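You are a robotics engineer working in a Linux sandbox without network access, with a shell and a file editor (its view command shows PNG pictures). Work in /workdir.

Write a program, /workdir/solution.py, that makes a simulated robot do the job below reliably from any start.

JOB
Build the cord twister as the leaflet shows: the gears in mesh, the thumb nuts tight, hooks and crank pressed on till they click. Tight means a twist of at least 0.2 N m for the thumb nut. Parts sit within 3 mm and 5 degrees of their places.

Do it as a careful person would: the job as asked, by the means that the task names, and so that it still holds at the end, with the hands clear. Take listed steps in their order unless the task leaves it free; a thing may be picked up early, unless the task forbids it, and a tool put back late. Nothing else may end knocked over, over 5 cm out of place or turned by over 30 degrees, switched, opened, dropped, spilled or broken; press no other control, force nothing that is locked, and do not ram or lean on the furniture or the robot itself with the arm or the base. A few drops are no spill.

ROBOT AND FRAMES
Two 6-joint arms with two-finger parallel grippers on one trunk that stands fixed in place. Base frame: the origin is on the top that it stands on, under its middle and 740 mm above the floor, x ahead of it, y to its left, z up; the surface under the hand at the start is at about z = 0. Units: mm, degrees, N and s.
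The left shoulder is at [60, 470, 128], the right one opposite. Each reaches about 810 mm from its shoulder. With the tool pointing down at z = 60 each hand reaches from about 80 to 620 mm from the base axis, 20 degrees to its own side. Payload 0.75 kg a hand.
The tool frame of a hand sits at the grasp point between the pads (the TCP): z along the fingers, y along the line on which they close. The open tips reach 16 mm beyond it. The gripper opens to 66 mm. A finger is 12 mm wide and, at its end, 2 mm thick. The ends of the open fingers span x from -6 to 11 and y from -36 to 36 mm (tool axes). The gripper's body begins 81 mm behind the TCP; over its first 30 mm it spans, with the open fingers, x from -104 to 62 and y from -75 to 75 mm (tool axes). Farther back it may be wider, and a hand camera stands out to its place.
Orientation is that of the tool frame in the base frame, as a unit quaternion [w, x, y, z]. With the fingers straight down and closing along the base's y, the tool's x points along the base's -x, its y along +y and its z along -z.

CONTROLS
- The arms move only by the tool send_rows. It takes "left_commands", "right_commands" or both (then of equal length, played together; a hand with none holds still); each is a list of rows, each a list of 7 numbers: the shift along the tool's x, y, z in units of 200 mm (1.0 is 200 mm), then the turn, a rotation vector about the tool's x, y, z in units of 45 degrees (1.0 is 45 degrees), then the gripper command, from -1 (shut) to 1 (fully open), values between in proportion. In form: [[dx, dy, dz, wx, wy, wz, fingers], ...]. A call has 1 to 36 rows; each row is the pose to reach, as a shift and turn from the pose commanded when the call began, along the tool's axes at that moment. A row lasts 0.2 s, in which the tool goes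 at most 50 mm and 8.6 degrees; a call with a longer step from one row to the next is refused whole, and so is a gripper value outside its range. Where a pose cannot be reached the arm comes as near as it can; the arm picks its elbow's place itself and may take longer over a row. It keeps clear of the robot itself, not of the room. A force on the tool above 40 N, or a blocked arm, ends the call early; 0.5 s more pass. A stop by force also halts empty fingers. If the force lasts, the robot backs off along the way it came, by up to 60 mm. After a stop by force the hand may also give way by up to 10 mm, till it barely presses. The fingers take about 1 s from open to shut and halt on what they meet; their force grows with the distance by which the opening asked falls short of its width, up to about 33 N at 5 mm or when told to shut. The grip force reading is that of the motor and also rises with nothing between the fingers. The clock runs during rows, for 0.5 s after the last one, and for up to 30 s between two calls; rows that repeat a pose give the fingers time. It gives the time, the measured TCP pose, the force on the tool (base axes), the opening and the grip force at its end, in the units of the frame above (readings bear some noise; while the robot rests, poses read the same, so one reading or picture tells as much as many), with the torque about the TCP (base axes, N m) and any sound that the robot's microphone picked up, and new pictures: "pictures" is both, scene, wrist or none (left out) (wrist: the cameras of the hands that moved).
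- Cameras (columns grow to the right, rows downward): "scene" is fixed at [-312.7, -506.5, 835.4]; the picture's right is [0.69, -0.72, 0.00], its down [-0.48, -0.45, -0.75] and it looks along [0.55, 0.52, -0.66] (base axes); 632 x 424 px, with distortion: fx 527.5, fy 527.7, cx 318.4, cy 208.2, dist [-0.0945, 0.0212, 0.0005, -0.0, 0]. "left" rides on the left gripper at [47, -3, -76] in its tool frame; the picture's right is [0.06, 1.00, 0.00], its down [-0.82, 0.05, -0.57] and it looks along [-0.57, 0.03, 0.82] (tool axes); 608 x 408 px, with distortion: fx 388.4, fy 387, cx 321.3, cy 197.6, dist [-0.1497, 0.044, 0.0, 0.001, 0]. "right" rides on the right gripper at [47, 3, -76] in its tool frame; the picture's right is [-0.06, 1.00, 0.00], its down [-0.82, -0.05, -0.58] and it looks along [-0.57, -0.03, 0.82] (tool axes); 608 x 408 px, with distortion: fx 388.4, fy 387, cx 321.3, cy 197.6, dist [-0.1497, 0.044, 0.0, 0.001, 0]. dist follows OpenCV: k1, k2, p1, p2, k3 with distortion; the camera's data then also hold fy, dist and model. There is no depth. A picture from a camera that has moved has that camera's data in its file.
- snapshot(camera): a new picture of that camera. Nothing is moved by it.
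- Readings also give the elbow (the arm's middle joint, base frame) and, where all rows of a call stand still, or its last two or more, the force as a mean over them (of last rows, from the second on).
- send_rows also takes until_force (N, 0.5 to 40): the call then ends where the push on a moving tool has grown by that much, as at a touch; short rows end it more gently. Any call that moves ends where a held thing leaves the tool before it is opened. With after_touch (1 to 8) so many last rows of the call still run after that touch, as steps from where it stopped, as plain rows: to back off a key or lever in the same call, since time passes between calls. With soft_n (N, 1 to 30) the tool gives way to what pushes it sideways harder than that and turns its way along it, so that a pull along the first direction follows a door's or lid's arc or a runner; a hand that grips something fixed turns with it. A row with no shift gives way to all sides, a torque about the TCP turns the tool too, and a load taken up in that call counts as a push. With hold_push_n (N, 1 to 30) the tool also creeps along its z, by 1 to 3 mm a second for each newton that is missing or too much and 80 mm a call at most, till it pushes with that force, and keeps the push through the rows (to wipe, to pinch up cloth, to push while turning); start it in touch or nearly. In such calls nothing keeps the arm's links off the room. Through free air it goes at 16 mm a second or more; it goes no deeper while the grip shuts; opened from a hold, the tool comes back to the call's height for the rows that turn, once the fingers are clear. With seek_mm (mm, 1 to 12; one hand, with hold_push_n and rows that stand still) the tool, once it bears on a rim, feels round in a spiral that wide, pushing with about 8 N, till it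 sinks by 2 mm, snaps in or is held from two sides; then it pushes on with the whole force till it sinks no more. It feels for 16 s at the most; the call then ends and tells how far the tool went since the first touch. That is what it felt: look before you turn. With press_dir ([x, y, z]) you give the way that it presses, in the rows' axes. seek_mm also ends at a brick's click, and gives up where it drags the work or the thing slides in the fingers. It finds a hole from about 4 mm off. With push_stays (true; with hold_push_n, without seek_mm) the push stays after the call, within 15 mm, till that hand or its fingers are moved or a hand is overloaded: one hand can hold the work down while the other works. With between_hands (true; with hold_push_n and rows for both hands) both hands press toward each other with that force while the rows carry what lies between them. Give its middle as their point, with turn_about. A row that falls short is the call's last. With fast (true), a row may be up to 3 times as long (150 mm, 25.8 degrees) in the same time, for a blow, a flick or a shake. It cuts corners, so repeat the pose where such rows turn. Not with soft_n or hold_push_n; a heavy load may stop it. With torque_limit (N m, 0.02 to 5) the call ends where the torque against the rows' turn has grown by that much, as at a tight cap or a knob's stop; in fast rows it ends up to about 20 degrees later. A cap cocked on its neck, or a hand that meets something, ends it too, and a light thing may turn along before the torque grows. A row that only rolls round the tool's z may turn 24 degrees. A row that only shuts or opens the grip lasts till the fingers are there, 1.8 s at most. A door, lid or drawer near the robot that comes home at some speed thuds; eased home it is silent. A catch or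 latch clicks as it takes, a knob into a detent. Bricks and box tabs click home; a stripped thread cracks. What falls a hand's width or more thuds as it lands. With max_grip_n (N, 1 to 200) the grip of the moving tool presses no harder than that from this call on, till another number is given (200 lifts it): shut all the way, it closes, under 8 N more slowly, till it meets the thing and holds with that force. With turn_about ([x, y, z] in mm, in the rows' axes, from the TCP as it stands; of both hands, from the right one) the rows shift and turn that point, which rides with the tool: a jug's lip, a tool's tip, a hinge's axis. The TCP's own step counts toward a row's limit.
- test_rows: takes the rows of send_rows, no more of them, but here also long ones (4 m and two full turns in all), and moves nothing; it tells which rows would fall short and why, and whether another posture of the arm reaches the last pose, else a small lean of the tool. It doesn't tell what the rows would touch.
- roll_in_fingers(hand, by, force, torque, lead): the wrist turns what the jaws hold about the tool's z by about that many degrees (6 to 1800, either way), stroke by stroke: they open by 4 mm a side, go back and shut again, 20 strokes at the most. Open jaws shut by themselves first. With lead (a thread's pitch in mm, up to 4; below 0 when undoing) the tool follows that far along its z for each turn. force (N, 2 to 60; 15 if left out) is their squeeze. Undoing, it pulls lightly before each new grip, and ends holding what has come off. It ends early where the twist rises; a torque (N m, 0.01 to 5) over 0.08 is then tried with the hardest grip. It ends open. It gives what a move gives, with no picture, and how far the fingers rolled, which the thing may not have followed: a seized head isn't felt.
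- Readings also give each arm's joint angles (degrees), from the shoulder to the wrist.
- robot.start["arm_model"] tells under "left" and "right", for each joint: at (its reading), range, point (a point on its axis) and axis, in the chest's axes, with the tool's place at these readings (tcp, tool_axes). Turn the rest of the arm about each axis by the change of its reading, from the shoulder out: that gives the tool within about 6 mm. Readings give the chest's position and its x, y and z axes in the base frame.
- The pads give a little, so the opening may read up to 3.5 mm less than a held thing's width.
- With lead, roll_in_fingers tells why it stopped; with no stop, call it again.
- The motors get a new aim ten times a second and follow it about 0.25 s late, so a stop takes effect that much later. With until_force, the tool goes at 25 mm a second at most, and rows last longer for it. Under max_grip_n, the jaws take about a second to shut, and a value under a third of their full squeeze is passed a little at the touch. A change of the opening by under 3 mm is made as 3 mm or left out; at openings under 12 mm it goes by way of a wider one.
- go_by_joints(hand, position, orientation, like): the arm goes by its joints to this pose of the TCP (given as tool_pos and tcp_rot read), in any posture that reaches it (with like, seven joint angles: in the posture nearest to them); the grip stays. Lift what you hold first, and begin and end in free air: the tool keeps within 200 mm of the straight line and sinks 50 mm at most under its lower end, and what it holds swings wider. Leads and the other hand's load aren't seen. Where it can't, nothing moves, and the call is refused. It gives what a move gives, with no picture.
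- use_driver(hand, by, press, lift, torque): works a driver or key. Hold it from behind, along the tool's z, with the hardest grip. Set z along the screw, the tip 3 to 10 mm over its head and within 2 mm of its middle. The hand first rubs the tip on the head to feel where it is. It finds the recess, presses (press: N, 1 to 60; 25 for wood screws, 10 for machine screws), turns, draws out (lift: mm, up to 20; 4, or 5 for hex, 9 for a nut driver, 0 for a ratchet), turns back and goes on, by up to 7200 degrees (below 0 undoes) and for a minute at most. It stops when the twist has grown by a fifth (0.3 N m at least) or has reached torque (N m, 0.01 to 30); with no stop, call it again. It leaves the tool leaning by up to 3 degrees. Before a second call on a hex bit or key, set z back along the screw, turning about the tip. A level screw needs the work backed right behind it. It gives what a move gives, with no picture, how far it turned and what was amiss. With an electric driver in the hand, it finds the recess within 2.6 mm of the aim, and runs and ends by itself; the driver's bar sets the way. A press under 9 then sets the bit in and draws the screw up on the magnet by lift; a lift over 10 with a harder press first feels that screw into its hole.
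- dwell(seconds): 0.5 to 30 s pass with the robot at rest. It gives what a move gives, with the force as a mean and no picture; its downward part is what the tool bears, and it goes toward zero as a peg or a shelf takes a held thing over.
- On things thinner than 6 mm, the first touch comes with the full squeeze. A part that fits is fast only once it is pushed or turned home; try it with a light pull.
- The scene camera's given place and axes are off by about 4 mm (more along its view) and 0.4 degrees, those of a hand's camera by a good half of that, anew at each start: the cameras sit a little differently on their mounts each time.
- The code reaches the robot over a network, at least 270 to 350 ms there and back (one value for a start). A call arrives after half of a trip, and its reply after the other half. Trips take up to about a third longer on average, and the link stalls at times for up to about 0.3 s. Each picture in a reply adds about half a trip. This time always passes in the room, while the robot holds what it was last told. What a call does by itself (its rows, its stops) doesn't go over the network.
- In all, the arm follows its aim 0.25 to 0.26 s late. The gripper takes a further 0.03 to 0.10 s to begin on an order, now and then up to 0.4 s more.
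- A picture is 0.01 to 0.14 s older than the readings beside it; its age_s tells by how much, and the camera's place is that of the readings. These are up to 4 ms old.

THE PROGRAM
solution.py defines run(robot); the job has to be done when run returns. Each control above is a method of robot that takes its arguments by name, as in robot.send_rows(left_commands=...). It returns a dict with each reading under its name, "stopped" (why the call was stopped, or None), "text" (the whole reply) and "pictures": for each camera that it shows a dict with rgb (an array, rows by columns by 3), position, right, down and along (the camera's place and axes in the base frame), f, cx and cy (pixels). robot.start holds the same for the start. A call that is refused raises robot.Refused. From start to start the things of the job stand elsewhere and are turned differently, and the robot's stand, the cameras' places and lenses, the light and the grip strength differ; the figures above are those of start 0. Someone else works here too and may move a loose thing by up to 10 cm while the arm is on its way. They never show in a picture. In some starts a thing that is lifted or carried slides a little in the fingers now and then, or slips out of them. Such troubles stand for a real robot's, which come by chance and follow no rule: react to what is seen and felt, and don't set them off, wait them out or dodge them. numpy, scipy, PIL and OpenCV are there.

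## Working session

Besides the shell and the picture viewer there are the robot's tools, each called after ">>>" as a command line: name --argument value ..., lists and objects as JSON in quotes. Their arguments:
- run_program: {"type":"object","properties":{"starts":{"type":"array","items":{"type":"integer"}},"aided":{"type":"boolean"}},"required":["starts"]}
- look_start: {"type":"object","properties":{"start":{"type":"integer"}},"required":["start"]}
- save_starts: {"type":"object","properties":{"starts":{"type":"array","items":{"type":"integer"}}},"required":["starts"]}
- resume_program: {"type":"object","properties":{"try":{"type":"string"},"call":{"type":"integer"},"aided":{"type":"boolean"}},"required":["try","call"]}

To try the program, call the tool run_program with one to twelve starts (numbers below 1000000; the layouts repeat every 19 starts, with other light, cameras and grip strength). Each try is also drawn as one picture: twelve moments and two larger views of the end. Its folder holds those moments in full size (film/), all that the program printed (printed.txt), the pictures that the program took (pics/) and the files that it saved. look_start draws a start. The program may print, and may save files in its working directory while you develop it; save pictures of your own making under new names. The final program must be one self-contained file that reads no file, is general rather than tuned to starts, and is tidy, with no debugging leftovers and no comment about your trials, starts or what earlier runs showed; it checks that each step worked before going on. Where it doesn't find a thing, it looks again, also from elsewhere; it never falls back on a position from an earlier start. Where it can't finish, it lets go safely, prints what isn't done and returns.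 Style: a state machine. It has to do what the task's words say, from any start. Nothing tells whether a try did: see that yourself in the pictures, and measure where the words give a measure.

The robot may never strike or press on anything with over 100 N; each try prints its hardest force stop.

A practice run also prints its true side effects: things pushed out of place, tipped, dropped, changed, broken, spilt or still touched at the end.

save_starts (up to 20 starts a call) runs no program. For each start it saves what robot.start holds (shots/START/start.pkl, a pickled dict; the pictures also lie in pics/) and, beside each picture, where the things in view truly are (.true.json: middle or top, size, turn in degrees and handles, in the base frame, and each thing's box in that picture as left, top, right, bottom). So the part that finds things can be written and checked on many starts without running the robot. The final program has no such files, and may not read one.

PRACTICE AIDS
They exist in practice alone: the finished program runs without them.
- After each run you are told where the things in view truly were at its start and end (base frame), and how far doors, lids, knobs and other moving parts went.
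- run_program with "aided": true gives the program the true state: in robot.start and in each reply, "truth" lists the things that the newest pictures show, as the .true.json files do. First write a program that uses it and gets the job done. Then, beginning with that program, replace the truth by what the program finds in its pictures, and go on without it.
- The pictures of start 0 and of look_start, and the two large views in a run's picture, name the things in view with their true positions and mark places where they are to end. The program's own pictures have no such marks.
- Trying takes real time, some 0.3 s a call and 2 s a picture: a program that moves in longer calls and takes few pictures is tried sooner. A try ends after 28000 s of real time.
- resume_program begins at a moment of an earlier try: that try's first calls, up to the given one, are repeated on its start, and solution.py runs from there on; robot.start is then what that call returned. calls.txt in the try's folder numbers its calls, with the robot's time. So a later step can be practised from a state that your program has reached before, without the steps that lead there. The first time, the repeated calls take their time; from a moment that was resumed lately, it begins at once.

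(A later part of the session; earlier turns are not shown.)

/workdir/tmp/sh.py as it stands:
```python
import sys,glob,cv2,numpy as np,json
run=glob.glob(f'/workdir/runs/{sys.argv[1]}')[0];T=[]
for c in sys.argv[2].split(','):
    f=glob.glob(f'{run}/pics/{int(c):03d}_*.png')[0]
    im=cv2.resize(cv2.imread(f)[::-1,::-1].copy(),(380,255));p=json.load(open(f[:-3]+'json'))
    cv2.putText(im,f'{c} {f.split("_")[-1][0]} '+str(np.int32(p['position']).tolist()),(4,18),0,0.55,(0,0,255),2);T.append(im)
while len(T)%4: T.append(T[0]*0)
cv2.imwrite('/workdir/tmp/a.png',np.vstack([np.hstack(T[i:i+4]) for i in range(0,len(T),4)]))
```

>>> run_program --starts '[168,169,170,171,172,173,174,175,176,177,178,179]'

```text
start 168: the program ran to its end; ended at 4037 s after 1016 calls; force stops 0; side effects: none; picture: runs/047_start168/film.png
truly, at the start (base frame, mm): twister base middle [315.0, 140.0, 29.0], turned -90.0 degrees; middle gear middle [170.0, 318.0, 11.0], turned 124.0 degrees; crank gear middle [339.0, 296.0, 21.0], turned 4.0 degrees; small gear middle [381.0, 427.0, 21.0], turned 141.0 degrees; spacer sleeve middle [443.0, 136.0, 13.0], turned -40.0 degrees; small gear middle [259.0, 461.0, 21.0], turned 5.0 degrees; spacer sleeve middle [109.0, 209.0, 13.0], turned -33.0 degrees; small gear middle [258.0, 328.0, 21.0], turned 165.0 degrees; spacer sleeve middle [274.0, 543.0, 13.0], turned 83.0 degrees; cover plate middle [176.0, -120.0, 13.0], turned -141.0 degrees; thumb nut middle [458.0, 86.0, 7.0], turned -103.0 degrees; cord hook middle [417.0, -78.0, 16.0], turned -167.0 degrees; thumb nut middle [123.0, 143.0, 7.0], turned 56.0 degrees; cord hook middle [358.0, -172.0, 8.0], turned -7.0 degrees; thumb nut middle [202.0, 186.0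, 7.0], turned 110.0 degrees; cord hook middle [466.0, 31.0, 8.0], turned 174.0 degrees
truly, at the end (base frame, mm): twister base middle [310.0, 144.0, 29.0], turned -90.0 degrees; middle gear middle [311.0, 119.0, 24.0], turned 121.0 degrees; crank gear middle [310.0, 179.0, 34.0], turned -22.0 degrees; small gear middle [271.0, 141.0, 34.0], turned 102.0 degrees; spacer sleeve middle [259.0, 85.0, 24.0], turned -44.0 degrees; small gear middle [350.0, 142.0, 34.0], turned -42.0 degrees; spacer sleeve middle [309.0, 232.0, 24.0], turned -2.0 degrees; small gear middle [311.0, 73.0, 34.0], turned 136.0 degrees; spacer sleeve middle [363.0, 86.0, 24.0], turned 24.0 degrees; cover plate middle [310.0, 151.0, 49.0], turned -89.0 degrees; thumb nut middle [363.0, 86.0, 48.0], turned 32.0 degrees; cord hook middle [417.0, -78.0, 16.0], turned -167.0 degrees; thumb nut middle [310.0, 232.0, 48.0], turned 58.0 degrees; cord hook middle [358.0, -172.0, 8.0], turned -7.0 degrees; thumb nut middle [254.0, 179.0, 18.0], turned 121.0 degrees; cord hook middle [466.0, 31.0, 8.0], turned 174.0 degrees
Step 2, grasp: the crank gear has slipped out
Step 10, carry: stopped in row 5 (left hand): the held thing left the tool; the commanded pose is now the measured one
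Step 12, choose: no nut is to be seen
Step 12, choose: no nut is to be seen
Step 12, choose: no nut is to be seen
Step 12, choose: no nut is to be seen
Step 12, choose: no nut is to be seen
Step 12, choose: no nut is to be seen
Step 12, choose: no nut is to be seen
Step 12, choose: no nut is to be seen
Step 12, choose: no nut is to be seen
Step 12, choose: no nut is to be seen
Step 12, choose: no nut is to be seen
Step 12, choose: no nut is to be seen
Step 12, choose: no nut is to be seen
Step 12, choose: no nut is to be seen
Step 12, choose: no nut is to be seen
Not done: nut, nut, nut, hook, hook, hook, crank

start 169: the program ran to its end; ended at 1857 s after 752 calls; force stops 0; side effects: none; picture: runs/047_start169/film.png
truly, at the start (base frame, mm): twister base middle [315.0, 90.0, 29.0], turned -90.0 degrees; middle gear middle [481.0, 406.0, 11.0], turned 172.0 degrees; crank gear middle [106.0, 142.0, 21.0], turned -77.0 degrees; small gear middle [446.0, 324.0, 21.0], turned -104.0 degrees; spacer sleeve middle [93.0, 313.0, 13.0], turned -135.0 degrees; small gear middle [321.0, 265.0, 21.0], turned -123.0 degrees; spacer sleeve middle [363.0, 357.0, 13.0], turned 174.0 degrees; small gear middle [293.0, 426.0, 21.0], turned -125.0 degrees; spacer sleeve middle [436.0, 166.0, 13.0], turned 92.0 degrees; cover plate middle [151.0, -197.0, 13.0], turned 88.0 degrees; thumb nut middle [174.0, 273.0, 7.0], turned -171.0 degrees; cord hook middle [509.0, -226.0, 8.0], turned 23.0 degrees; thumb nut middle [194.0, 346.0, 7.0], turned 81.0 degrees; cord hook middle [465.0, -138.0, 8.0], turned 170.0 degrees; thumb nut middle [311.0, -59.0, 7.0], turned -176.0 degrees; cord hook middle [424.0, -37.0, 8.0], turned -118.0 degrees
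truly, at the end (base frame, mm): twister base middle [315.0, 90.0, 29.0], turned -90.0 degrees; middle gear middle [315.0, 65.0, 24.0], turned 90.0 degrees; crank gear middle [315.0, 125.0, 34.0], turned -54.0 degrees; small gear middle [276.0, 87.0, 34.0], turned -76.0 degrees; spacer sleeve middle [367.0, 32.0, 24.0], turned -124.0 degrees; small gear middle [315.0, 20.0, 34.0], turned -166.0 degrees; spacer sleeve middle [315.0, 178.0, 24.0], turned 149.0 degrees; small gear middle [354.0, 87.0, 34.0], turned -166.0 degrees; spacer sleeve middle [263.0, 32.0, 24.0], turned 124.0 degrees; cover plate middle [315.0, 97.0, 49.0], turned -90.0 degrees; thumb nut middle [367.0, 32.0, 48.0], turned 162.0 degrees; cord hook middle [275.0, 87.0, 67.0], turned -150.0 degrees; thumb nut middle [315.0, 178.0, 48.0], turned 36.0 degrees; cord hook middle [354.0, 88.0, 67.0], turned 134.0 degrees; thumb nut middle [263.0, 32.0, 48.0], turned 156.0 degrees; cord hook middle [315.0, 20.0, 67.0], turned 122.0 degrees
Step 17, put_down: the hook has turned in the fingers
Step 17, put_down: the hook has turned in the fingers
The cord twister is built.

start 170: the program ran to its end; ended at 2788 s after 563 calls; force stops 0; side effects: none; picture: runs/047_start170/film.png
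truly, at the start (base frame, mm): twister base middle [354.0, 216.0, 29.0], turned -178.0 degrees; middle gear middle [359.0, 379.0, 11.0], turned -6.0 degrees; crank gear middle [301.0, 612.0, 21.0], turned -71.0 degrees; small gear middle [138.0, 68.0, 21.0], turned -161.0 degrees; spacer sleeve middle [129.0, 210.0, 13.0], turned -33.0 degrees; small gear middle [455.0, 632.0, 21.0], turned -78.0 degrees; spacer sleeve middle [309.0, 474.0, 13.0], turned 42.0 degrees; small gear middle [432.0, 337.0, 21.0], turned 73.0 degrees; spacer sleeve middle [444.0, 464.0, 13.0], turned -151.0 degrees; cover plate middle [265.0, -12.0, 13.0], turned 89.0 degrees; thumb nut middle [510.0, 523.0, 7.0], turned -28.0 degrees; cord hook middle [303.0, 379.0, 8.0], turned 9.0 degrees; thumb nut middle [208.0, 399.0, 7.0], turned 83.0 degrees; cord hook middle [447.0, 44.0, 8.0], turned -167.0 degrees; thumb nut middle [54.0, 151.0, 7.0], turned 96.0 degrees; cord hook middle [488.0, -106.0, 8.0], turned -82.0 degrees
truly, at the end (base frame, mm): twister base middle [354.0, 216.0, 29.0], turned -178.0 degrees; middle gear middle [321.0, 212.0, 34.0], turned -46.0 degrees; crank gear middle [301.0, 612.0, 21.0], turned -71.0 degrees; small gear middle [138.0, 68.0, 21.0], turned -161.0 degrees; spacer sleeve middle [129.0, 210.0, 13.0], turned -33.0 degrees; small gear middle [455.0, 632.0, 21.0], turned -78.0 degrees; spacer sleeve middle [309.0, 474.0, 13.0], turned 42.0 degrees; small gear middle [432.0, 337.0, 21.0], turned 73.0 degrees; spacer sleeve middle [444.0, 464.0, 13.0], turned -151.0 degrees; cover plate middle [265.0, -12.0, 13.0], turned 89.0 degrees; thumb nut middle [510.0, 523.0, 7.0], turned -28.0 degrees; cord hook middle [303.0, 379.0, 8.0], turned 9.0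 degrees; thumb nut middle [208.0, 399.0, 7.0], turned 83.0 degrees; cord hook middle [447.0, 44.0, 8.0], turned -167.0 degrees; thumb nut middle [54.0, 151.0, 7.0], turned 96.0 degrees; cord hook middle [488.0, -106.0, 8.0], turned -82.0 degrees
Step 1, carry: stopped in row 18 (left hand): the held thing left the tool; the commanded pose is now the measured one
Step 1, choose: no middle gear is to be seen
Step 1, choose: no middle gear is to be seen
Step 1, locate: the middle gear is not where it was
Step 1, locate: the middle gear is not where it was
Step 1, choose: no middle gear is to be seen
Step 1, locate: the middle gear is not where it was
Step 1, choose: no middle gear is to be seen
Step 1, locate: the middle gear is not where it was
Step 1, choose: no middle gear is to be seen
Step 1, locate: the middle gear is not where it was
Step 1, locate: the middle gear is not where it was
Step 1, locate: the middle gear is not where it was
Step 1, choose: no middle gear is to be seen
Step 1, choose: no middle gear is to be seen
Not done: middle gear, crank gear, small gear, small gear, small gear, sleeve, sleeve, sleeve, cover, nut, nut, nut, hook, hook, hook, crank

start 171: the program ran to its end; ended at 1740 s after 747 calls; force stops 0; side effects: none; picture: runs/047_start171/film.png
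truly, at the start (base frame, mm): twister base middle [315.0, 140.0, 29.0], turned -90.0 degrees; middle gear middle [382.0, 505.0, 11.0], turned 144.0 degrees; crank gear middle [150.0, 177.0, 21.0], turned -100.0 degrees; small gear middle [263.0, 445.0, 21.0], turned -137.0 degrees; spacer sleeve middle [252.0, 291.0, 13.0], turned 146.0 degrees; small gear middle [441.0, 153.0, 21.0], turned -147.0 degrees; spacer sleeve middle [228.0, 523.0, 13.0], turned -180.0 degrees; small gear middle [430.0, 321.0, 21.0], turned 6.0 degrees; spacer sleeve middle [147.0, 348.0, 13.0], turned 149.0 degrees; cover plate middle [150.0, -105.0, 13.0], turned -5.0 degrees; thumb nut middle [433.0, 89.0, 7.0], turned 26.0 degrees; cord hook middle [472.0, -211.0, 8.0], turned 113.0 degrees; thumb nut middle [360.0, 341.0, 7.0], turned -108.0 degrees; thumb nut middle [312.0, -213.0, 7.0], turned 123.0 degrees; cord hook middle [295.0, -59.0, 8.0], turned -78.0 degrees; hand crank middle [124.0, 82.0, 9.0], turned -136.0 degrees
truly, at the end (base frame, mm): twister base middle [315.0, 140.0, 29.0], turned -90.0 degrees; middle gear middle [315.0, 115.0, 24.0], turned 91.0 degrees; crank gear middle [315.0, 175.0, 34.0], turned -85.0 degrees; small gear middle [315.0, 70.0, 34.0], turned 162.0 degrees; spacer sleeve middle [315.0, 228.0, 24.0], turned 161.0 degrees; small gear middle [276.0, 138.0, 34.0], turned -108.0 degrees; spacer sleeve middle [263.0, 83.0, 24.0], turned 101.0 degrees; small gear middle [354.0, 138.0, 34.0], turned -16.0 degrees; spacer sleeve middle [367.0, 82.0, 24.0], turned 147.0 degrees; cover plate middle [314.0, 147.0, 49.0], turned -90.0 degrees; thumb nut middle [367.0, 82.0, 48.0], turned 27.0 degrees; cord hook middle [276.0, 138.0, 67.0], turned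 106.0 degrees; thumb nut middle [315.0, 228.0, 48.0], turned -142.0 degrees; cord hook middle [315.0, 70.0, 67.0], turned 90.0 degrees; thumb nut middle [263.0, 82.0, 48.0], turned 67.0 degrees; cord hook middle [354.0, 138.0, 67.0], turned 86.0 degrees
The cord twister is built.

start 172: the program ran to its end; ended at 1768 s after 762 calls; force stops 0; side effects: none; picture: runs/047_start172/film.png
truly, at the start (base frame, mm): twister base middle [315.0, 140.0, 29.0], turned -90.0 degrees; middle gear middle [314.0, 379.0, 11.0], turned 88.0 degrees; crank gear middle [59.0, 316.0, 21.0], turned -66.0 degrees; small gear middle [399.0, 341.0, 21.0], turned 156.0 degrees; spacer sleeve middle [367.0, 455.0, 13.0], turned 164.0 degrees; small gear middle [316.0, 295.0, 21.0], turned -73.0 degrees; spacer sleeve middle [409.0, 402.0, 13.0], turned -33.0 degrees; small gear middle [233.0, 327.0, 21.0], turned 132.0 degrees; spacer sleeve middle [203.0, 468.0, 13.0], turned -29.0 degrees; cover plate middle [257.0, -96.0, 13.0], turned -91.0 degrees; thumb nut middle [203.0, 112.0, 7.0], turned -74.0 degrees; cord hook middle [497.0, -135.0, 8.0], turned -32.0 degrees; cord hook middle [141.0, 46.0, 8.0], turned -127.0 degrees; thumb nut middle [439.0, 37.0, 7.0], turned 49.0 degrees; cord hook middle [469.0, -67.0, 8.0], turned 56.0 degrees; hand crank middle [141.0, -215.0, 9.0], turned 155.0 degrees
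truly, at the end (base frame, mm): twister base middle [315.0, 140.0, 29.0], turned -90.0 degrees; middle gear middle [315.0, 115.0, 24.0], turned 61.0 degrees; crank gear middle [315.0, 175.0, 34.0], turned -24.0 degrees; small gear middle [276.0, 137.0, 34.0], turned 103.0 degrees; spacer sleeve middle [263.0, 81.0, 24.0], turned 100.0 degrees; small gear middle [354.0, 138.0, 34.0], turned -78.0 degrees; spacer sleeve middle [367.0, 82.0, 24.0], turned -63.0 degrees; small gear middle [315.0, 69.0, 34.0], turned 134.0 degrees; spacer sleeve middle [315.0, 228.0, 24.0], turned -71.0 degrees; cover plate middle [314.0, 147.0, 49.0], turned -90.0 degrees; thumb nut middle [315.0, 228.0, 48.0], turned -96.0 degrees; cord hook middle [276.0, 137.0, 67.0], turned -149.0 degrees; thumb nut middle [367.0, 82.0, 48.0], turned 172.0 degrees; cord hook middle [315.0, 70.0, 67.0], turned 136.0 degrees; thumb nut middle [263.0, 82.0, 48.0], turned 51.0 degrees; cord hook middle [354.0, 138.0, 67.0], turned 102.0 degrees
Step 8, insert: the sleeve does not go on
Step 9, insert: the cover does not go on
The cord twister is built.

start 173: the program ran to its end; ended at 1927 s after 775 calls; force stops 0; side effects: none; picture: runs/047_start173/film.png
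truly, at the start (base frame, mm): twister base middle [317.0, 149.0, 29.0], turned -107.0 degrees; middle gear middle [363.0, 489.0, 11.0], turned -108.0 degrees; crank gear middle [40.0, 275.0, 21.0], turned 130.0 degrees; small gear middle [201.0, 469.0, 21.0], turned 76.0 degrees; spacer sleeve middle [191.0, 191.0, 13.0], turned 152.0 degrees; small gear middle [167.0, 133.0, 21.0], turned -96.0 degrees; spacer sleeve middle [385.0, 301.0, 13.0], turned 134.0 degrees; small gear middle [283.0, 421.0, 21.0], turned -56.0 degrees; spacer sleeve middle [120.0, 231.0, 13.0], turned -177.0 degrees; cover plate middle [157.0, -194.0, 13.0], turned 178.0 degrees; thumb nut middle [94.0, 60.0, 7.0], turned -64.0 degrees; cord hook middle [447.0, 49.0, 8.0], turned -130.0 degrees; thumb nut middle [166.0, 240.0, 7.0], turned -139.0 degrees; cord hook middle [246.0, -11.0, 8.0], turned -158.0 degrees; thumb nut middle [259.0, 313.0, 7.0], turned 50.0 degrees; cord hook middle [355.0, -13.0, 9.0], turned 50.0 degrees
truly, at the end (base frame, mm): twister base middle [316.0, 150.0, 29.0], turned -106.0 degrees; middle gear middle [309.0, 127.0, 24.0], turned -166.0 degrees; crank gear middle [326.0, 184.0, 34.0], turned -159.0 degrees; small gear middle [353.0, 137.0, 34.0], turned 29.0 degrees; spacer sleeve middle [349.0, 80.0, 24.0], turned 160.0 degrees; small gear middle [277.0, 159.0, 34.0], turned -61.0 degrees; spacer sleeve middle [340.0, 235.0, 24.0], turned 127.0 degrees; small gear middle [297.0, 83.0, 34.0], turned -90.0 degrees; spacer sleeve middle [250.0, 109.0, 24.0], turned -165.0 degrees; cover plate middle [318.0, 157.0, 49.0], turned -106.0 degrees; thumb nut middle [250.0, 109.0, 48.0], turned 174.0 degrees; cord hook middle [297.0, 83.0, 67.0], turned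 89.0 degrees; thumb nut middle [350.0, 80.0, 48.0], turned -161.0 degrees; cord hook middle [353.0, 137.0, 67.0], turned 150.0 degrees; thumb nut middle [340.0, 235.0, 48.0], turned 30.0 degrees; cord hook middle [277.0, 159.0, 67.0], turned -76.0 degrees
Step 2, locate: the crank gear is not where it was
The cord twister is built.

start 174: the program ran to its end; ended at 1707 s after 713 calls; force stops 0; side effects: none; picture: runs/047_start174/film.png
truly, at the start (base frame, mm): twister base middle [272.0, 140.0, 29.0], turned -85.0 degrees; middle gear middle [222.0, 508.0, 11.0], turned -104.0 degrees; crank gear middle [211.0, 410.0, 21.0], turned 64.0 degrees; small gear middle [461.0, 243.0, 21.0], turned 106.0 degrees; spacer sleeve middle [454.0, 6.0, 13.0], turned -75.0 degrees; small gear middle [409.0, 539.0, 21.0], turned -161.0 degrees; spacer sleeve middle [282.0, 404.0, 13.0], turned -16.0 degrees; small gear middle [449.0, 306.0, 21.0], turned 15.0 degrees; spacer sleeve middle [396.0, 320.0, 13.0], turned 67.0 degrees; cover plate middle [194.0, -160.0, 13.0], turned 61.0 degrees; thumb nut middle [286.0, 354.0, 7.0], turned -171.0 degrees; cord hook middle [410.0, -144.0, 6.0], turned 2.0 degrees; thumb nut middle [387.0, 255.0, 7.0], turned 79.0 degrees; cord hook middle [428.0, 66.0, 8.0], turned -159.0 degrees; thumb nut middle [122.0, 27.0, 7.0], turned -167.0 degrees; cord hook middle [452.0, 149.0, 8.0], turned 34.0 degrees
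truly, at the end (base frame, mm): twister base middle [270.0, 142.0, 29.0], turned -86.0 degrees; middle gear middle [272.0, 116.0, 24.0], turned -176.0 degrees; crank gear middle [268.0, 177.0, 34.0], turned 26.0 degrees; small gear middle [309.0, 142.0, 34.0], turned -159.0 degrees; spacer sleeve middle [223.0, 80.0, 24.0], turned -98.0 degrees; small gear middle [231.0, 136.0, 34.0], turned 109.0 degrees; spacer sleeve middle [264.0, 229.0, 24.0], turned -45.0 degrees; small gear middle [276.0, 71.0, 34.0], turned 18.0 degrees; spacer sleeve middle [327.0, 88.0, 24.0], turned 14.0 degrees; cover plate middle [270.0, 149.0, 49.0], turned -86.0 degrees; thumb nut middle [264.0, 229.0, 48.0], turned 142.0 degrees; cord hook middle [231.0, 136.0, 67.0], turned -166.0 degrees; thumb nut middle [326.0, 88.0, 48.0], turned 28.0 degrees; cord hook middle [309.0, 142.0, 67.0], turned -145.0 degrees; thumb nut middle [223.0, 80.0, 48.0], turned 165.0 degrees; cord hook middle [275.0, 71.0, 67.0], turned -145.0 degrees
Step 7, insert: the sleeve does not go on
The cord twister is built.

start 175: the program ran to its end; ended at 1775 s after 743 calls; force stops 0; side effects: none; picture: runs/047_start175/film.png
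truly, at the start (base frame, mm): twister base middle [335.0, 126.0, 29.0], turned -90.0 degrees; middle gear middle [229.0, 328.0, 11.0], turned -178.0 degrees; crank gear middle [473.0, 423.0, 21.0], turned 99.0 degrees; small gear middle [247.0, 473.0, 21.0], turned -166.0 degrees; spacer sleeve middle [370.0, 272.0, 13.0], turned -10.0 degrees; small gear middle [323.0, 510.0, 21.0], turned -133.0 degrees; spacer sleeve middle [295.0, 400.0, 13.0], turned -7.0 degrees; small gear middle [141.0, 133.0, 21.0], turned 128.0 degrees; spacer sleeve middle [162.0, 198.0, 13.0], turned 58.0 degrees; cover plate middle [139.0, -72.0, 13.0], turned 87.0 degrees; thumb nut middle [221.0, 99.0, 7.0], turned -115.0 degrees; cord hook middle [299.0, -53.0, 8.0], turned -120.0 degrees; thumb nut middle [131.0, 245.0, 7.0], turned -135.0 degrees; cord hook middle [523.0, -109.0, 8.0], turned 158.0 degrees; thumb nut middle [83.0, 327.0, 7.0], turned 164.0 degrees; cord hook middle [306.0, -104.0, 8.0], turned -176.0 degrees
truly, at the end (base frame, mm): twister base middle [334.0, 126.0, 29.0], turned -90.0 degrees; middle gear middle [335.0, 101.0, 24.0], turned 180.0 degrees; crank gear middle [334.0, 162.0, 34.0], turned 23.0 degrees; small gear middle [335.0, 56.0, 34.0], turned 134.0 degrees; spacer sleeve middle [387.0, 68.0, 24.0], turned -25.0 degrees; small gear middle [374.0, 124.0, 34.0], turned -134.0 degrees; spacer sleeve middle [334.0, 214.0, 24.0], turned -35.0 degrees; small gear middle [295.0, 124.0, 34.0], turned 165.0 degrees; spacer sleeve middle [283.0, 68.0, 24.0], turned 70.0 degrees; cover plate middle [334.0, 134.0, 49.0], turned -90.0 degrees; thumb nut middle [283.0, 68.0, 48.0], turned -158.0 degrees; cord hook middle [335.0, 56.0, 67.0], turned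 89.0 degrees; thumb nut middle [334.0, 214.0, 48.0], turned -142.0 degrees; cord hook middle [295.0, 123.0, 67.0], turned -89.0 degrees; thumb nut middle [387.0, 69.0, 48.0], turned -169.0 degrees; cord hook middle [374.0, 124.0, 67.0], turned 92.0 degrees
Step 11, grasp: the nut is not where it was
The cord twister is built.

start 176: the program ran to its end; ended at 2033 s after 869 calls; force stops 0; side effects: none; picture: runs/047_start176/film.png
truly, at the start (base frame, mm): twister base middle [299.0, 150.0, 29.0], turned -87.0 degrees; middle gear middle [247.0, 372.0, 11.0], turned -152.0 degrees; crank gear middle [359.0, 456.0, 21.0], turned -45.0 degrees; small gear middle [477.0, 381.0, 21.0], turned 63.0 degrees; spacer sleeve middle [412.0, 144.0, 13.0], turned -71.0 degrees; small gear middle [374.0, 305.0, 21.0], turned 48.0 degrees; spacer sleeve middle [132.0, 325.0, 13.0], turned -9.0 degrees; small gear middle [441.0, 317.0, 21.0], turned -32.0 degrees; spacer sleeve middle [420.0, 251.0, 13.0], turned -36.0 degrees; cover plate middle [200.0, -146.0, 13.0], turned -159.0 degrees; thumb nut middle [461.0, 248.0, 7.0], turned -89.0 degrees; cord hook middle [467.0, 177.0, 8.0], turned -31.0 degrees; thumb nut middle [72.0, 220.0, 7.0], turned -76.0 degrees; cord hook middle [150.0, 240.0, 8.0], turned 3.0 degrees; thumb nut middle [450.0, 89.0, 7.0], turned 135.0 degrees; cord hook middle [140.0, 145.0, 8.0], turned 113.0 degrees
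truly, at the end (base frame, mm): twister base middle [298.0, 152.0, 29.0], turned -87.0 degrees; middle gear middle [300.0, 126.0, 24.0], turned -176.0 degrees; crank gear middle [296.0, 187.0, 34.0], turned -95.0 degrees; small gear middle [259.0, 147.0, 34.0], turned -104.0 degrees; spacer sleeve middle [250.0, 90.0, 24.0], turned -92.0 degrees; small gear middle [302.0, 81.0, 34.0], turned 15.0 degrees; spacer sleeve middle [293.0, 240.0, 24.0], turned -6.0 degrees; small gear middle [337.0, 152.0, 34.0], turned 81.0 degrees; spacer sleeve middle [353.0, 97.0, 24.0], turned -36.0 degrees; cover plate middle [298.0, 158.0, 49.0], turned -87.0 degrees; thumb nut middle [293.0, 240.0, 48.0], turned 16.0 degrees; cord hook middle [259.0, 147.0, 67.0], turned 108.0 degrees; thumb nut middle [353.0, 97.0, 48.0], turned -62.0 degrees; cord hook middle [302.0, 81.0, 67.0], turned 138.0 degrees; thumb nut middle [250.0, 91.0, 48.0], turned 122.0 degrees; cord hook middle [337.0, 152.0, 67.0], turned 97.0 degrees
Step 7, locate: the sleeve is not where it was
Step 7, insert: the sleeve does not go on
Step 9, insert: the cover does not go on
The cord twister is built.

start 177: the program ran to its end; ended at 1898 s after 774 calls; force stops 0; side effects: none; picture: runs/047_start177/film.png
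truly, at the start (base frame, mm): twister base middle [318.0, 92.0, 29.0], turned -87.0 degrees; middle gear middle [132.0, 80.0, 11.0], turned 121.0 degrees; crank gear middle [143.0, 317.0, 21.0], turned 74.0 degrees; small gear middle [288.0, 407.0, 21.0], turned -151.0 degrees; spacer sleeve middle [261.0, 281.0, 13.0], turned -173.0 degrees; small gear middle [115.0, 237.0, 21.0], turned 110.0 degrees; spacer sleeve middle [320.0, 236.0, 13.0], turned 170.0 degrees; small gear middle [391.0, 410.0, 21.0], turned -26.0 degrees; spacer sleeve middle [449.0, 91.0, 13.0], turned 134.0 degrees; cover plate middle [208.0, -183.0, 13.0], turned 52.0 degrees; thumb nut middle [463.0, 220.0, 7.0], turned 50.0 degrees; cord hook middle [343.0, -270.0, 8.0], turned -137.0 degrees; thumb nut middle [425.0, 157.0, 7.0], turned -86.0 degrees; cord hook middle [462.0, 45.0, 8.0], turned -118.0 degrees; thumb nut middle [349.0, 320.0, 7.0], turned 12.0 degrees; hand crank middle [513.0, -150.0, 9.0], turned 171.0 degrees
truly, at the end (base frame, mm): twister base middle [318.0, 92.0, 29.0], turned -87.0 degrees; middle gear middle [320.0, 66.0, 24.0], turned 138.0 degrees; crank gear middle [317.0, 127.0, 34.0], turned 85.0 degrees; small gear middle [322.0, 21.0, 34.0], turned 167.0 degrees; spacer sleeve middle [314.0, 180.0, 24.0], turned 176.0 degrees; small gear middle [280.0, 88.0, 34.0], turned 137.0 degrees; spacer sleeve middle [373.0, 37.0, 24.0], turned 157.0 degrees; small gear middle [358.0, 91.0, 34.0], turned -73.0 degrees; spacer sleeve middle [270.0, 31.0, 24.0], turned 133.0 degrees; cover plate middle [318.0, 99.0, 49.0], turned -87.0 degrees; thumb nut middle [373.0, 36.0, 48.0], turned 56.0 degrees; cord hook middle [358.0, 91.0, 67.0], turned 90.0 degrees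; thumb nut middle [269.0, 31.0, 48.0], turned -169.0 degrees; cord hook middle [322.0, 22.0, 67.0], turned 102.0 degrees; thumb nut middle [314.0, 180.0, 48.0], turned -51.0 degrees; cord hook middle [279.0, 88.0, 67.0], turned 124.0 degrees
Step 16, put_down: the hook has turned in the fingers
Step 18, insert: the hook does not go on
Step 19, put_down: the crank has turned in the fingers
The cord twister is built.

start 178: the program ran to its end; ended at 1867 s after 758 calls; force stops 0; side effects: none; picture: runs/047_start178/film.png
truly, at the start (base frame, mm): twister base middle [311.0, 90.0, 29.0], turned -88.0 degrees; middle gear middle [285.0, 471.0, 11.0], turned 167.0 degrees; crank gear middle [162.0, 295.0, 21.0], turned -104.0 degrees; small gear middle [575.0, 339.0, 21.0], turned 120.0 degrees; spacer sleeve middle [258.0, 307.0, 13.0], turned 169.0 degrees; small gear middle [379.0, 305.0, 21.0], turned -110.0 degrees; spacer sleeve middle [476.0, 279.0, 13.0], turned -71.0 degrees; small gear middle [383.0, 245.0, 21.0], turned 166.0 degrees; spacer sleeve middle [467.0, 186.0, 13.0], turned 129.0 degrees; cover plate middle [193.0, -159.0, 13.0], turned 143.0 degrees; thumb nut middle [91.0, 200.0, 7.0], turned 84.0 degrees; cord hook middle [437.0, 97.0, 8.0], turned -54.0 degrees; thumb nut middle [310.0, 283.0, 7.0], turned -179.0 degrees; cord hook middle [503.0, -234.0, 8.0], turned 153.0 degrees; thumb nut middle [198.0, 13.0, 7.0], turned -123.0 degrees; cord hook middle [340.0, -286.0, 8.0], turned 159.0 degrees
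truly, at the end (base frame, mm): twister base middle [310.0, 90.0, 29.0], turned -89.0 degrees; middle gear middle [311.0, 65.0, 24.0], turned 106.0 degrees; crank gear middle [310.0, 125.0, 34.0], turned -97.0 degrees; small gear middle [271.0, 86.0, 34.0], turned 76.0 degrees; spacer sleeve middle [309.0, 178.0, 24.0], turned 141.0 degrees; small gear middle [313.0, 19.0, 34.0], turned -164.0 degrees; spacer sleeve middle [363.0, 33.0, 24.0], turned -28.0 degrees; small gear middle [350.0, 88.0, 34.0], turned -164.0 degrees; spacer sleeve middle [260.0, 31.0, 24.0], turned 156.0 degrees; cover plate middle [310.0, 97.0, 49.0], turned -88.0 degrees; thumb nut middle [364.0, 33.0, 48.0], turned 69.0 degrees; cord hook middle [313.0, 20.0, 67.0], turned 75.0 degrees; thumb nut middle [308.0, 178.0, 48.0], turned 129.0 degrees; cord hook middle [350.0, 89.0, 67.0], turned 138.0 degrees; thumb nut middle [260.0, 31.0, 48.0], turned -140.0 degrees; cord hook middle [271.0, 86.0, 67.0], turned -139.0 degrees
Step 17, locate: the hook is not where it was
Step 17, put_down: the hook has turned in the fingers
The cord twister is built.

start 179: the program ran to its end; ended at 1850 s after 786 calls; force stops 0; side effects: none; picture: runs/047_start179/film.png
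truly, at the start (base frame, mm): twister base middle [291.0, 143.0, 29.0], turned -87.0 degrees; middle gear middle [433.0, 100.0, 11.0], turned 91.0 degrees; crank gear middle [562.0, 411.0, 21.0], turned -55.0 degrees; small gear middle [281.0, 391.0, 21.0], turned 58.0 degrees; spacer sleeve middle [127.0, 365.0, 13.0], turned 129.0 degrees; small gear middle [410.0, 431.0, 21.0], turned 123.0 degrees; spacer sleeve middle [462.0, 341.0, 13.0], turned 159.0 degrees; small gear middle [214.0, 489.0, 21.0], turned 162.0 degrees; spacer sleeve middle [214.0, 337.0, 13.0], turned 53.0 degrees; cover plate middle [272.0, -121.0, 13.0], turned -83.0 degrees; thumb nut middle [67.0, 155.0, 7.0], turned 68.0 degrees; cord hook middle [416.0, 209.0, 8.0], turned -4.0 degrees; thumb nut middle [120.0, 114.0, 7.0], turned 123.0 degrees; cord hook middle [151.0, -10.0, 8.0], turned 90.0 degrees; thumb nut middle [175.0, 277.0, 7.0], turned 4.0 degrees; cord hook middle [76.0, -28.0, 8.0], turned 165.0 degrees
truly, at the end (base frame, mm): twister base middle [292.0, 143.0, 29.0], turned -87.0 degrees; middle gear middle [293.0, 118.0, 24.0], turned 50.0 degrees; crank gear middle [290.0, 178.0, 34.0], turned -111.0 degrees; small gear middle [296.0, 72.0, 34.0], turned 13.0 degrees; spacer sleeve middle [346.0, 87.0, 24.0], turned 10.0 degrees; small gear middle [253.0, 138.0, 34.0], turned 74.0 degrees; spacer sleeve middle [243.0, 82.0, 24.0], turned 117.0 degrees; small gear middle [331.0, 142.0, 34.0], turned 104.0 degrees; spacer sleeve middle [286.0, 231.0, 24.0], turned 26.0 degrees; cover plate middle [292.0, 150.0, 49.0], turned -87.0 degrees; thumb nut middle [243.0, 82.0, 48.0], turned 70.0 degrees; cord hook middle [295.0, 72.0, 67.0], turned -129.0 degrees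; thumb nut middle [347.0, 88.0, 48.0], turned 121.0 degrees; cord hook middle [331.0, 142.0, 67.0], turned -84.0 degrees; thumb nut middle [287.0, 231.0, 48.0], turned -5.0 degrees; cord hook middle [252.0, 138.0, 67.0], turned -148.0 degrees
Step 6, locate: the sleeve is not where it was
Step 9, insert: the cover does not go on
Step 19, insert: the crank does not go on
The cord twister is built.
```

```bash
cd /workdir; python3 - <<'EOF'
import glob,cv2,numpy as np,re
T=[]
for r in sorted(glob.glob('runs/047_*')):
    if r[-3:] in ('168','170'): continue
    f=sorted(glob.glob(r+'/pics/*left.png'),key=lambda p:int(re.findall(r'(\d+)_left',p)[0]))[-1]
    im=cv2.imread(f)[::-1,::-1].copy();im=cv2.resize(im,(380,255));cv2.putText(im,r[-3:],(8,28),0,1,(0,0,255),2);T.append(im)
T+=[T[0]*0]*2
cv2.imwrite('tmp/b.png',np.vstack([np.hstack(T[i:i+4]) for i in range(0,12,4)]))
EOF
ls runs/047_start170/pics/*.png | sed 's/.*\///;s/.png//' | sort -n | awk -F_ '$1>40 && $1<150' | tr '\n' ' '; echo;  ls runs/047_start168/pics/*.png | sed 's/.*\///;s/.png//' | sort -n | awk -F_ '$1>290 && $1<400' | tr '\n' ' '
```

```text
041_left 044_right 046_right 049_right 050_right 051_right 053_right 054_right 056_right 057_right 060_left 062_left 068_left 069_left 073_left 074_left 075_left 077_left 078_left 079_left 081_left 083_left 084_left 089_left 090_left 091_left 094_left 095_left 096_left 097_left 098_left 100_left 101_left 102_left 103_left 105_left 106_left 107_left 110_right 111_right 113_right 114_right 116_right 117_right 118_right 119_right 120_right 123_left 124_left 125_left 126_left 128_left 129_left 131_left 133_left 134_left 137_left 138_left 139_left 140_left 141_left 142_left 143_left 145_left 146_left 147_left 148_left 149_left 
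291_left 293_left 294_left 298_left 299_left 300_left 302_left 303_left 304_left 305_left 306_left 308_left 309_left 310_left 311_left 312_left 313_left 314_left 317_right 318_right 320_right 321_right 322_right 323_right 324_right 325_right 326_right 327_right 330_left 333_left 341_left 342_left 353_left 357_left 364_left 371_left 379_left 383_left 388_left 393_left 
```

View /workdir/tmp/b.png

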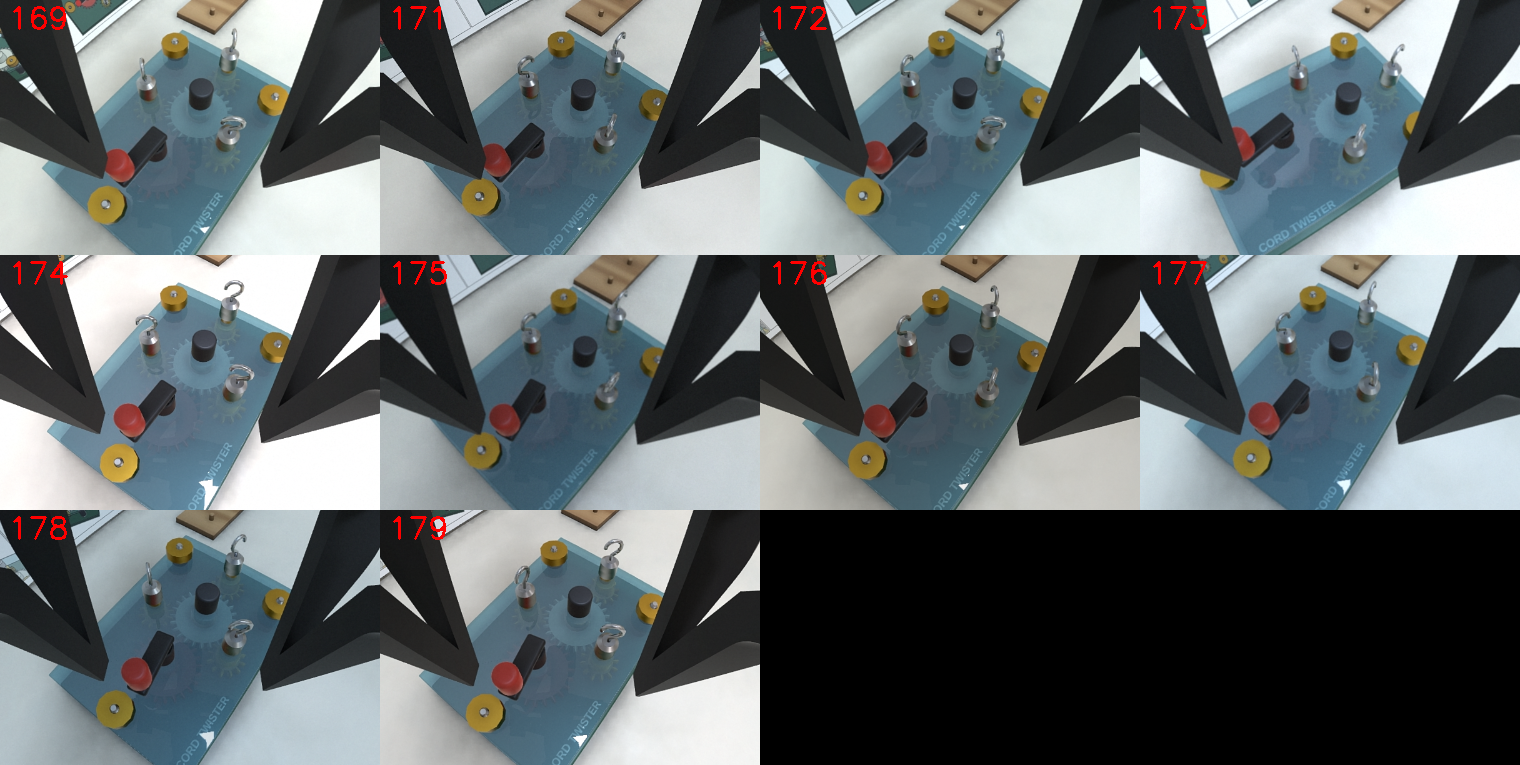

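>>> save_starts --starts '[168,170]'

```text
shots/168: start.pkl, pics/000_scene.true.json, pics/000_right.true.json, pics/000_left.true.json
shots/170: start.pkl, pics/000_scene.true.json, pics/000_right.true.json, pics/000_left.true.json
```

```bash
cd /workdir; python3 tmp/sh.py 047_start170 69,73,74,75,98,100,101,102; cp tmp/a.png tmp/a1.png; python3 tmp/sh.py 047_start168 293,294,308,309,310,311,312,313; python3 -c "
import cv2,numpy as np
cv2.imwrite('tmp/a.png',np.vstack([cv2.imread('tmp/a1.png'),cv2.imread('tmp/a.png')]))"; sed -n '55,75p' runs/047_start170/calls.txt | tr '\n' '|'
```

```text
55 244.9 s send_rows|56 247.9 s send_rows|57 250.7 s send_rows|58 258.8 s send_rows|59 260.9 s send_rows|60 263.5 s send_rows|61 271.9 s send_rows|62 279.2 s send_rows|63 281.9 s send_rows|64 286.7 s send_rows|65 289.7 s send_rows|66 297.7 s send_rows|67 300.1 s send_rows|68 303.7 s send_rows|69 307.1 s send_rows|70 310.9 s send_rows|71 313.7 s send_rows|72 316.9 s send_rows|73 323.1 s send_rows|74 327.2 s send_rows|75 333.4 s send_rows|
```

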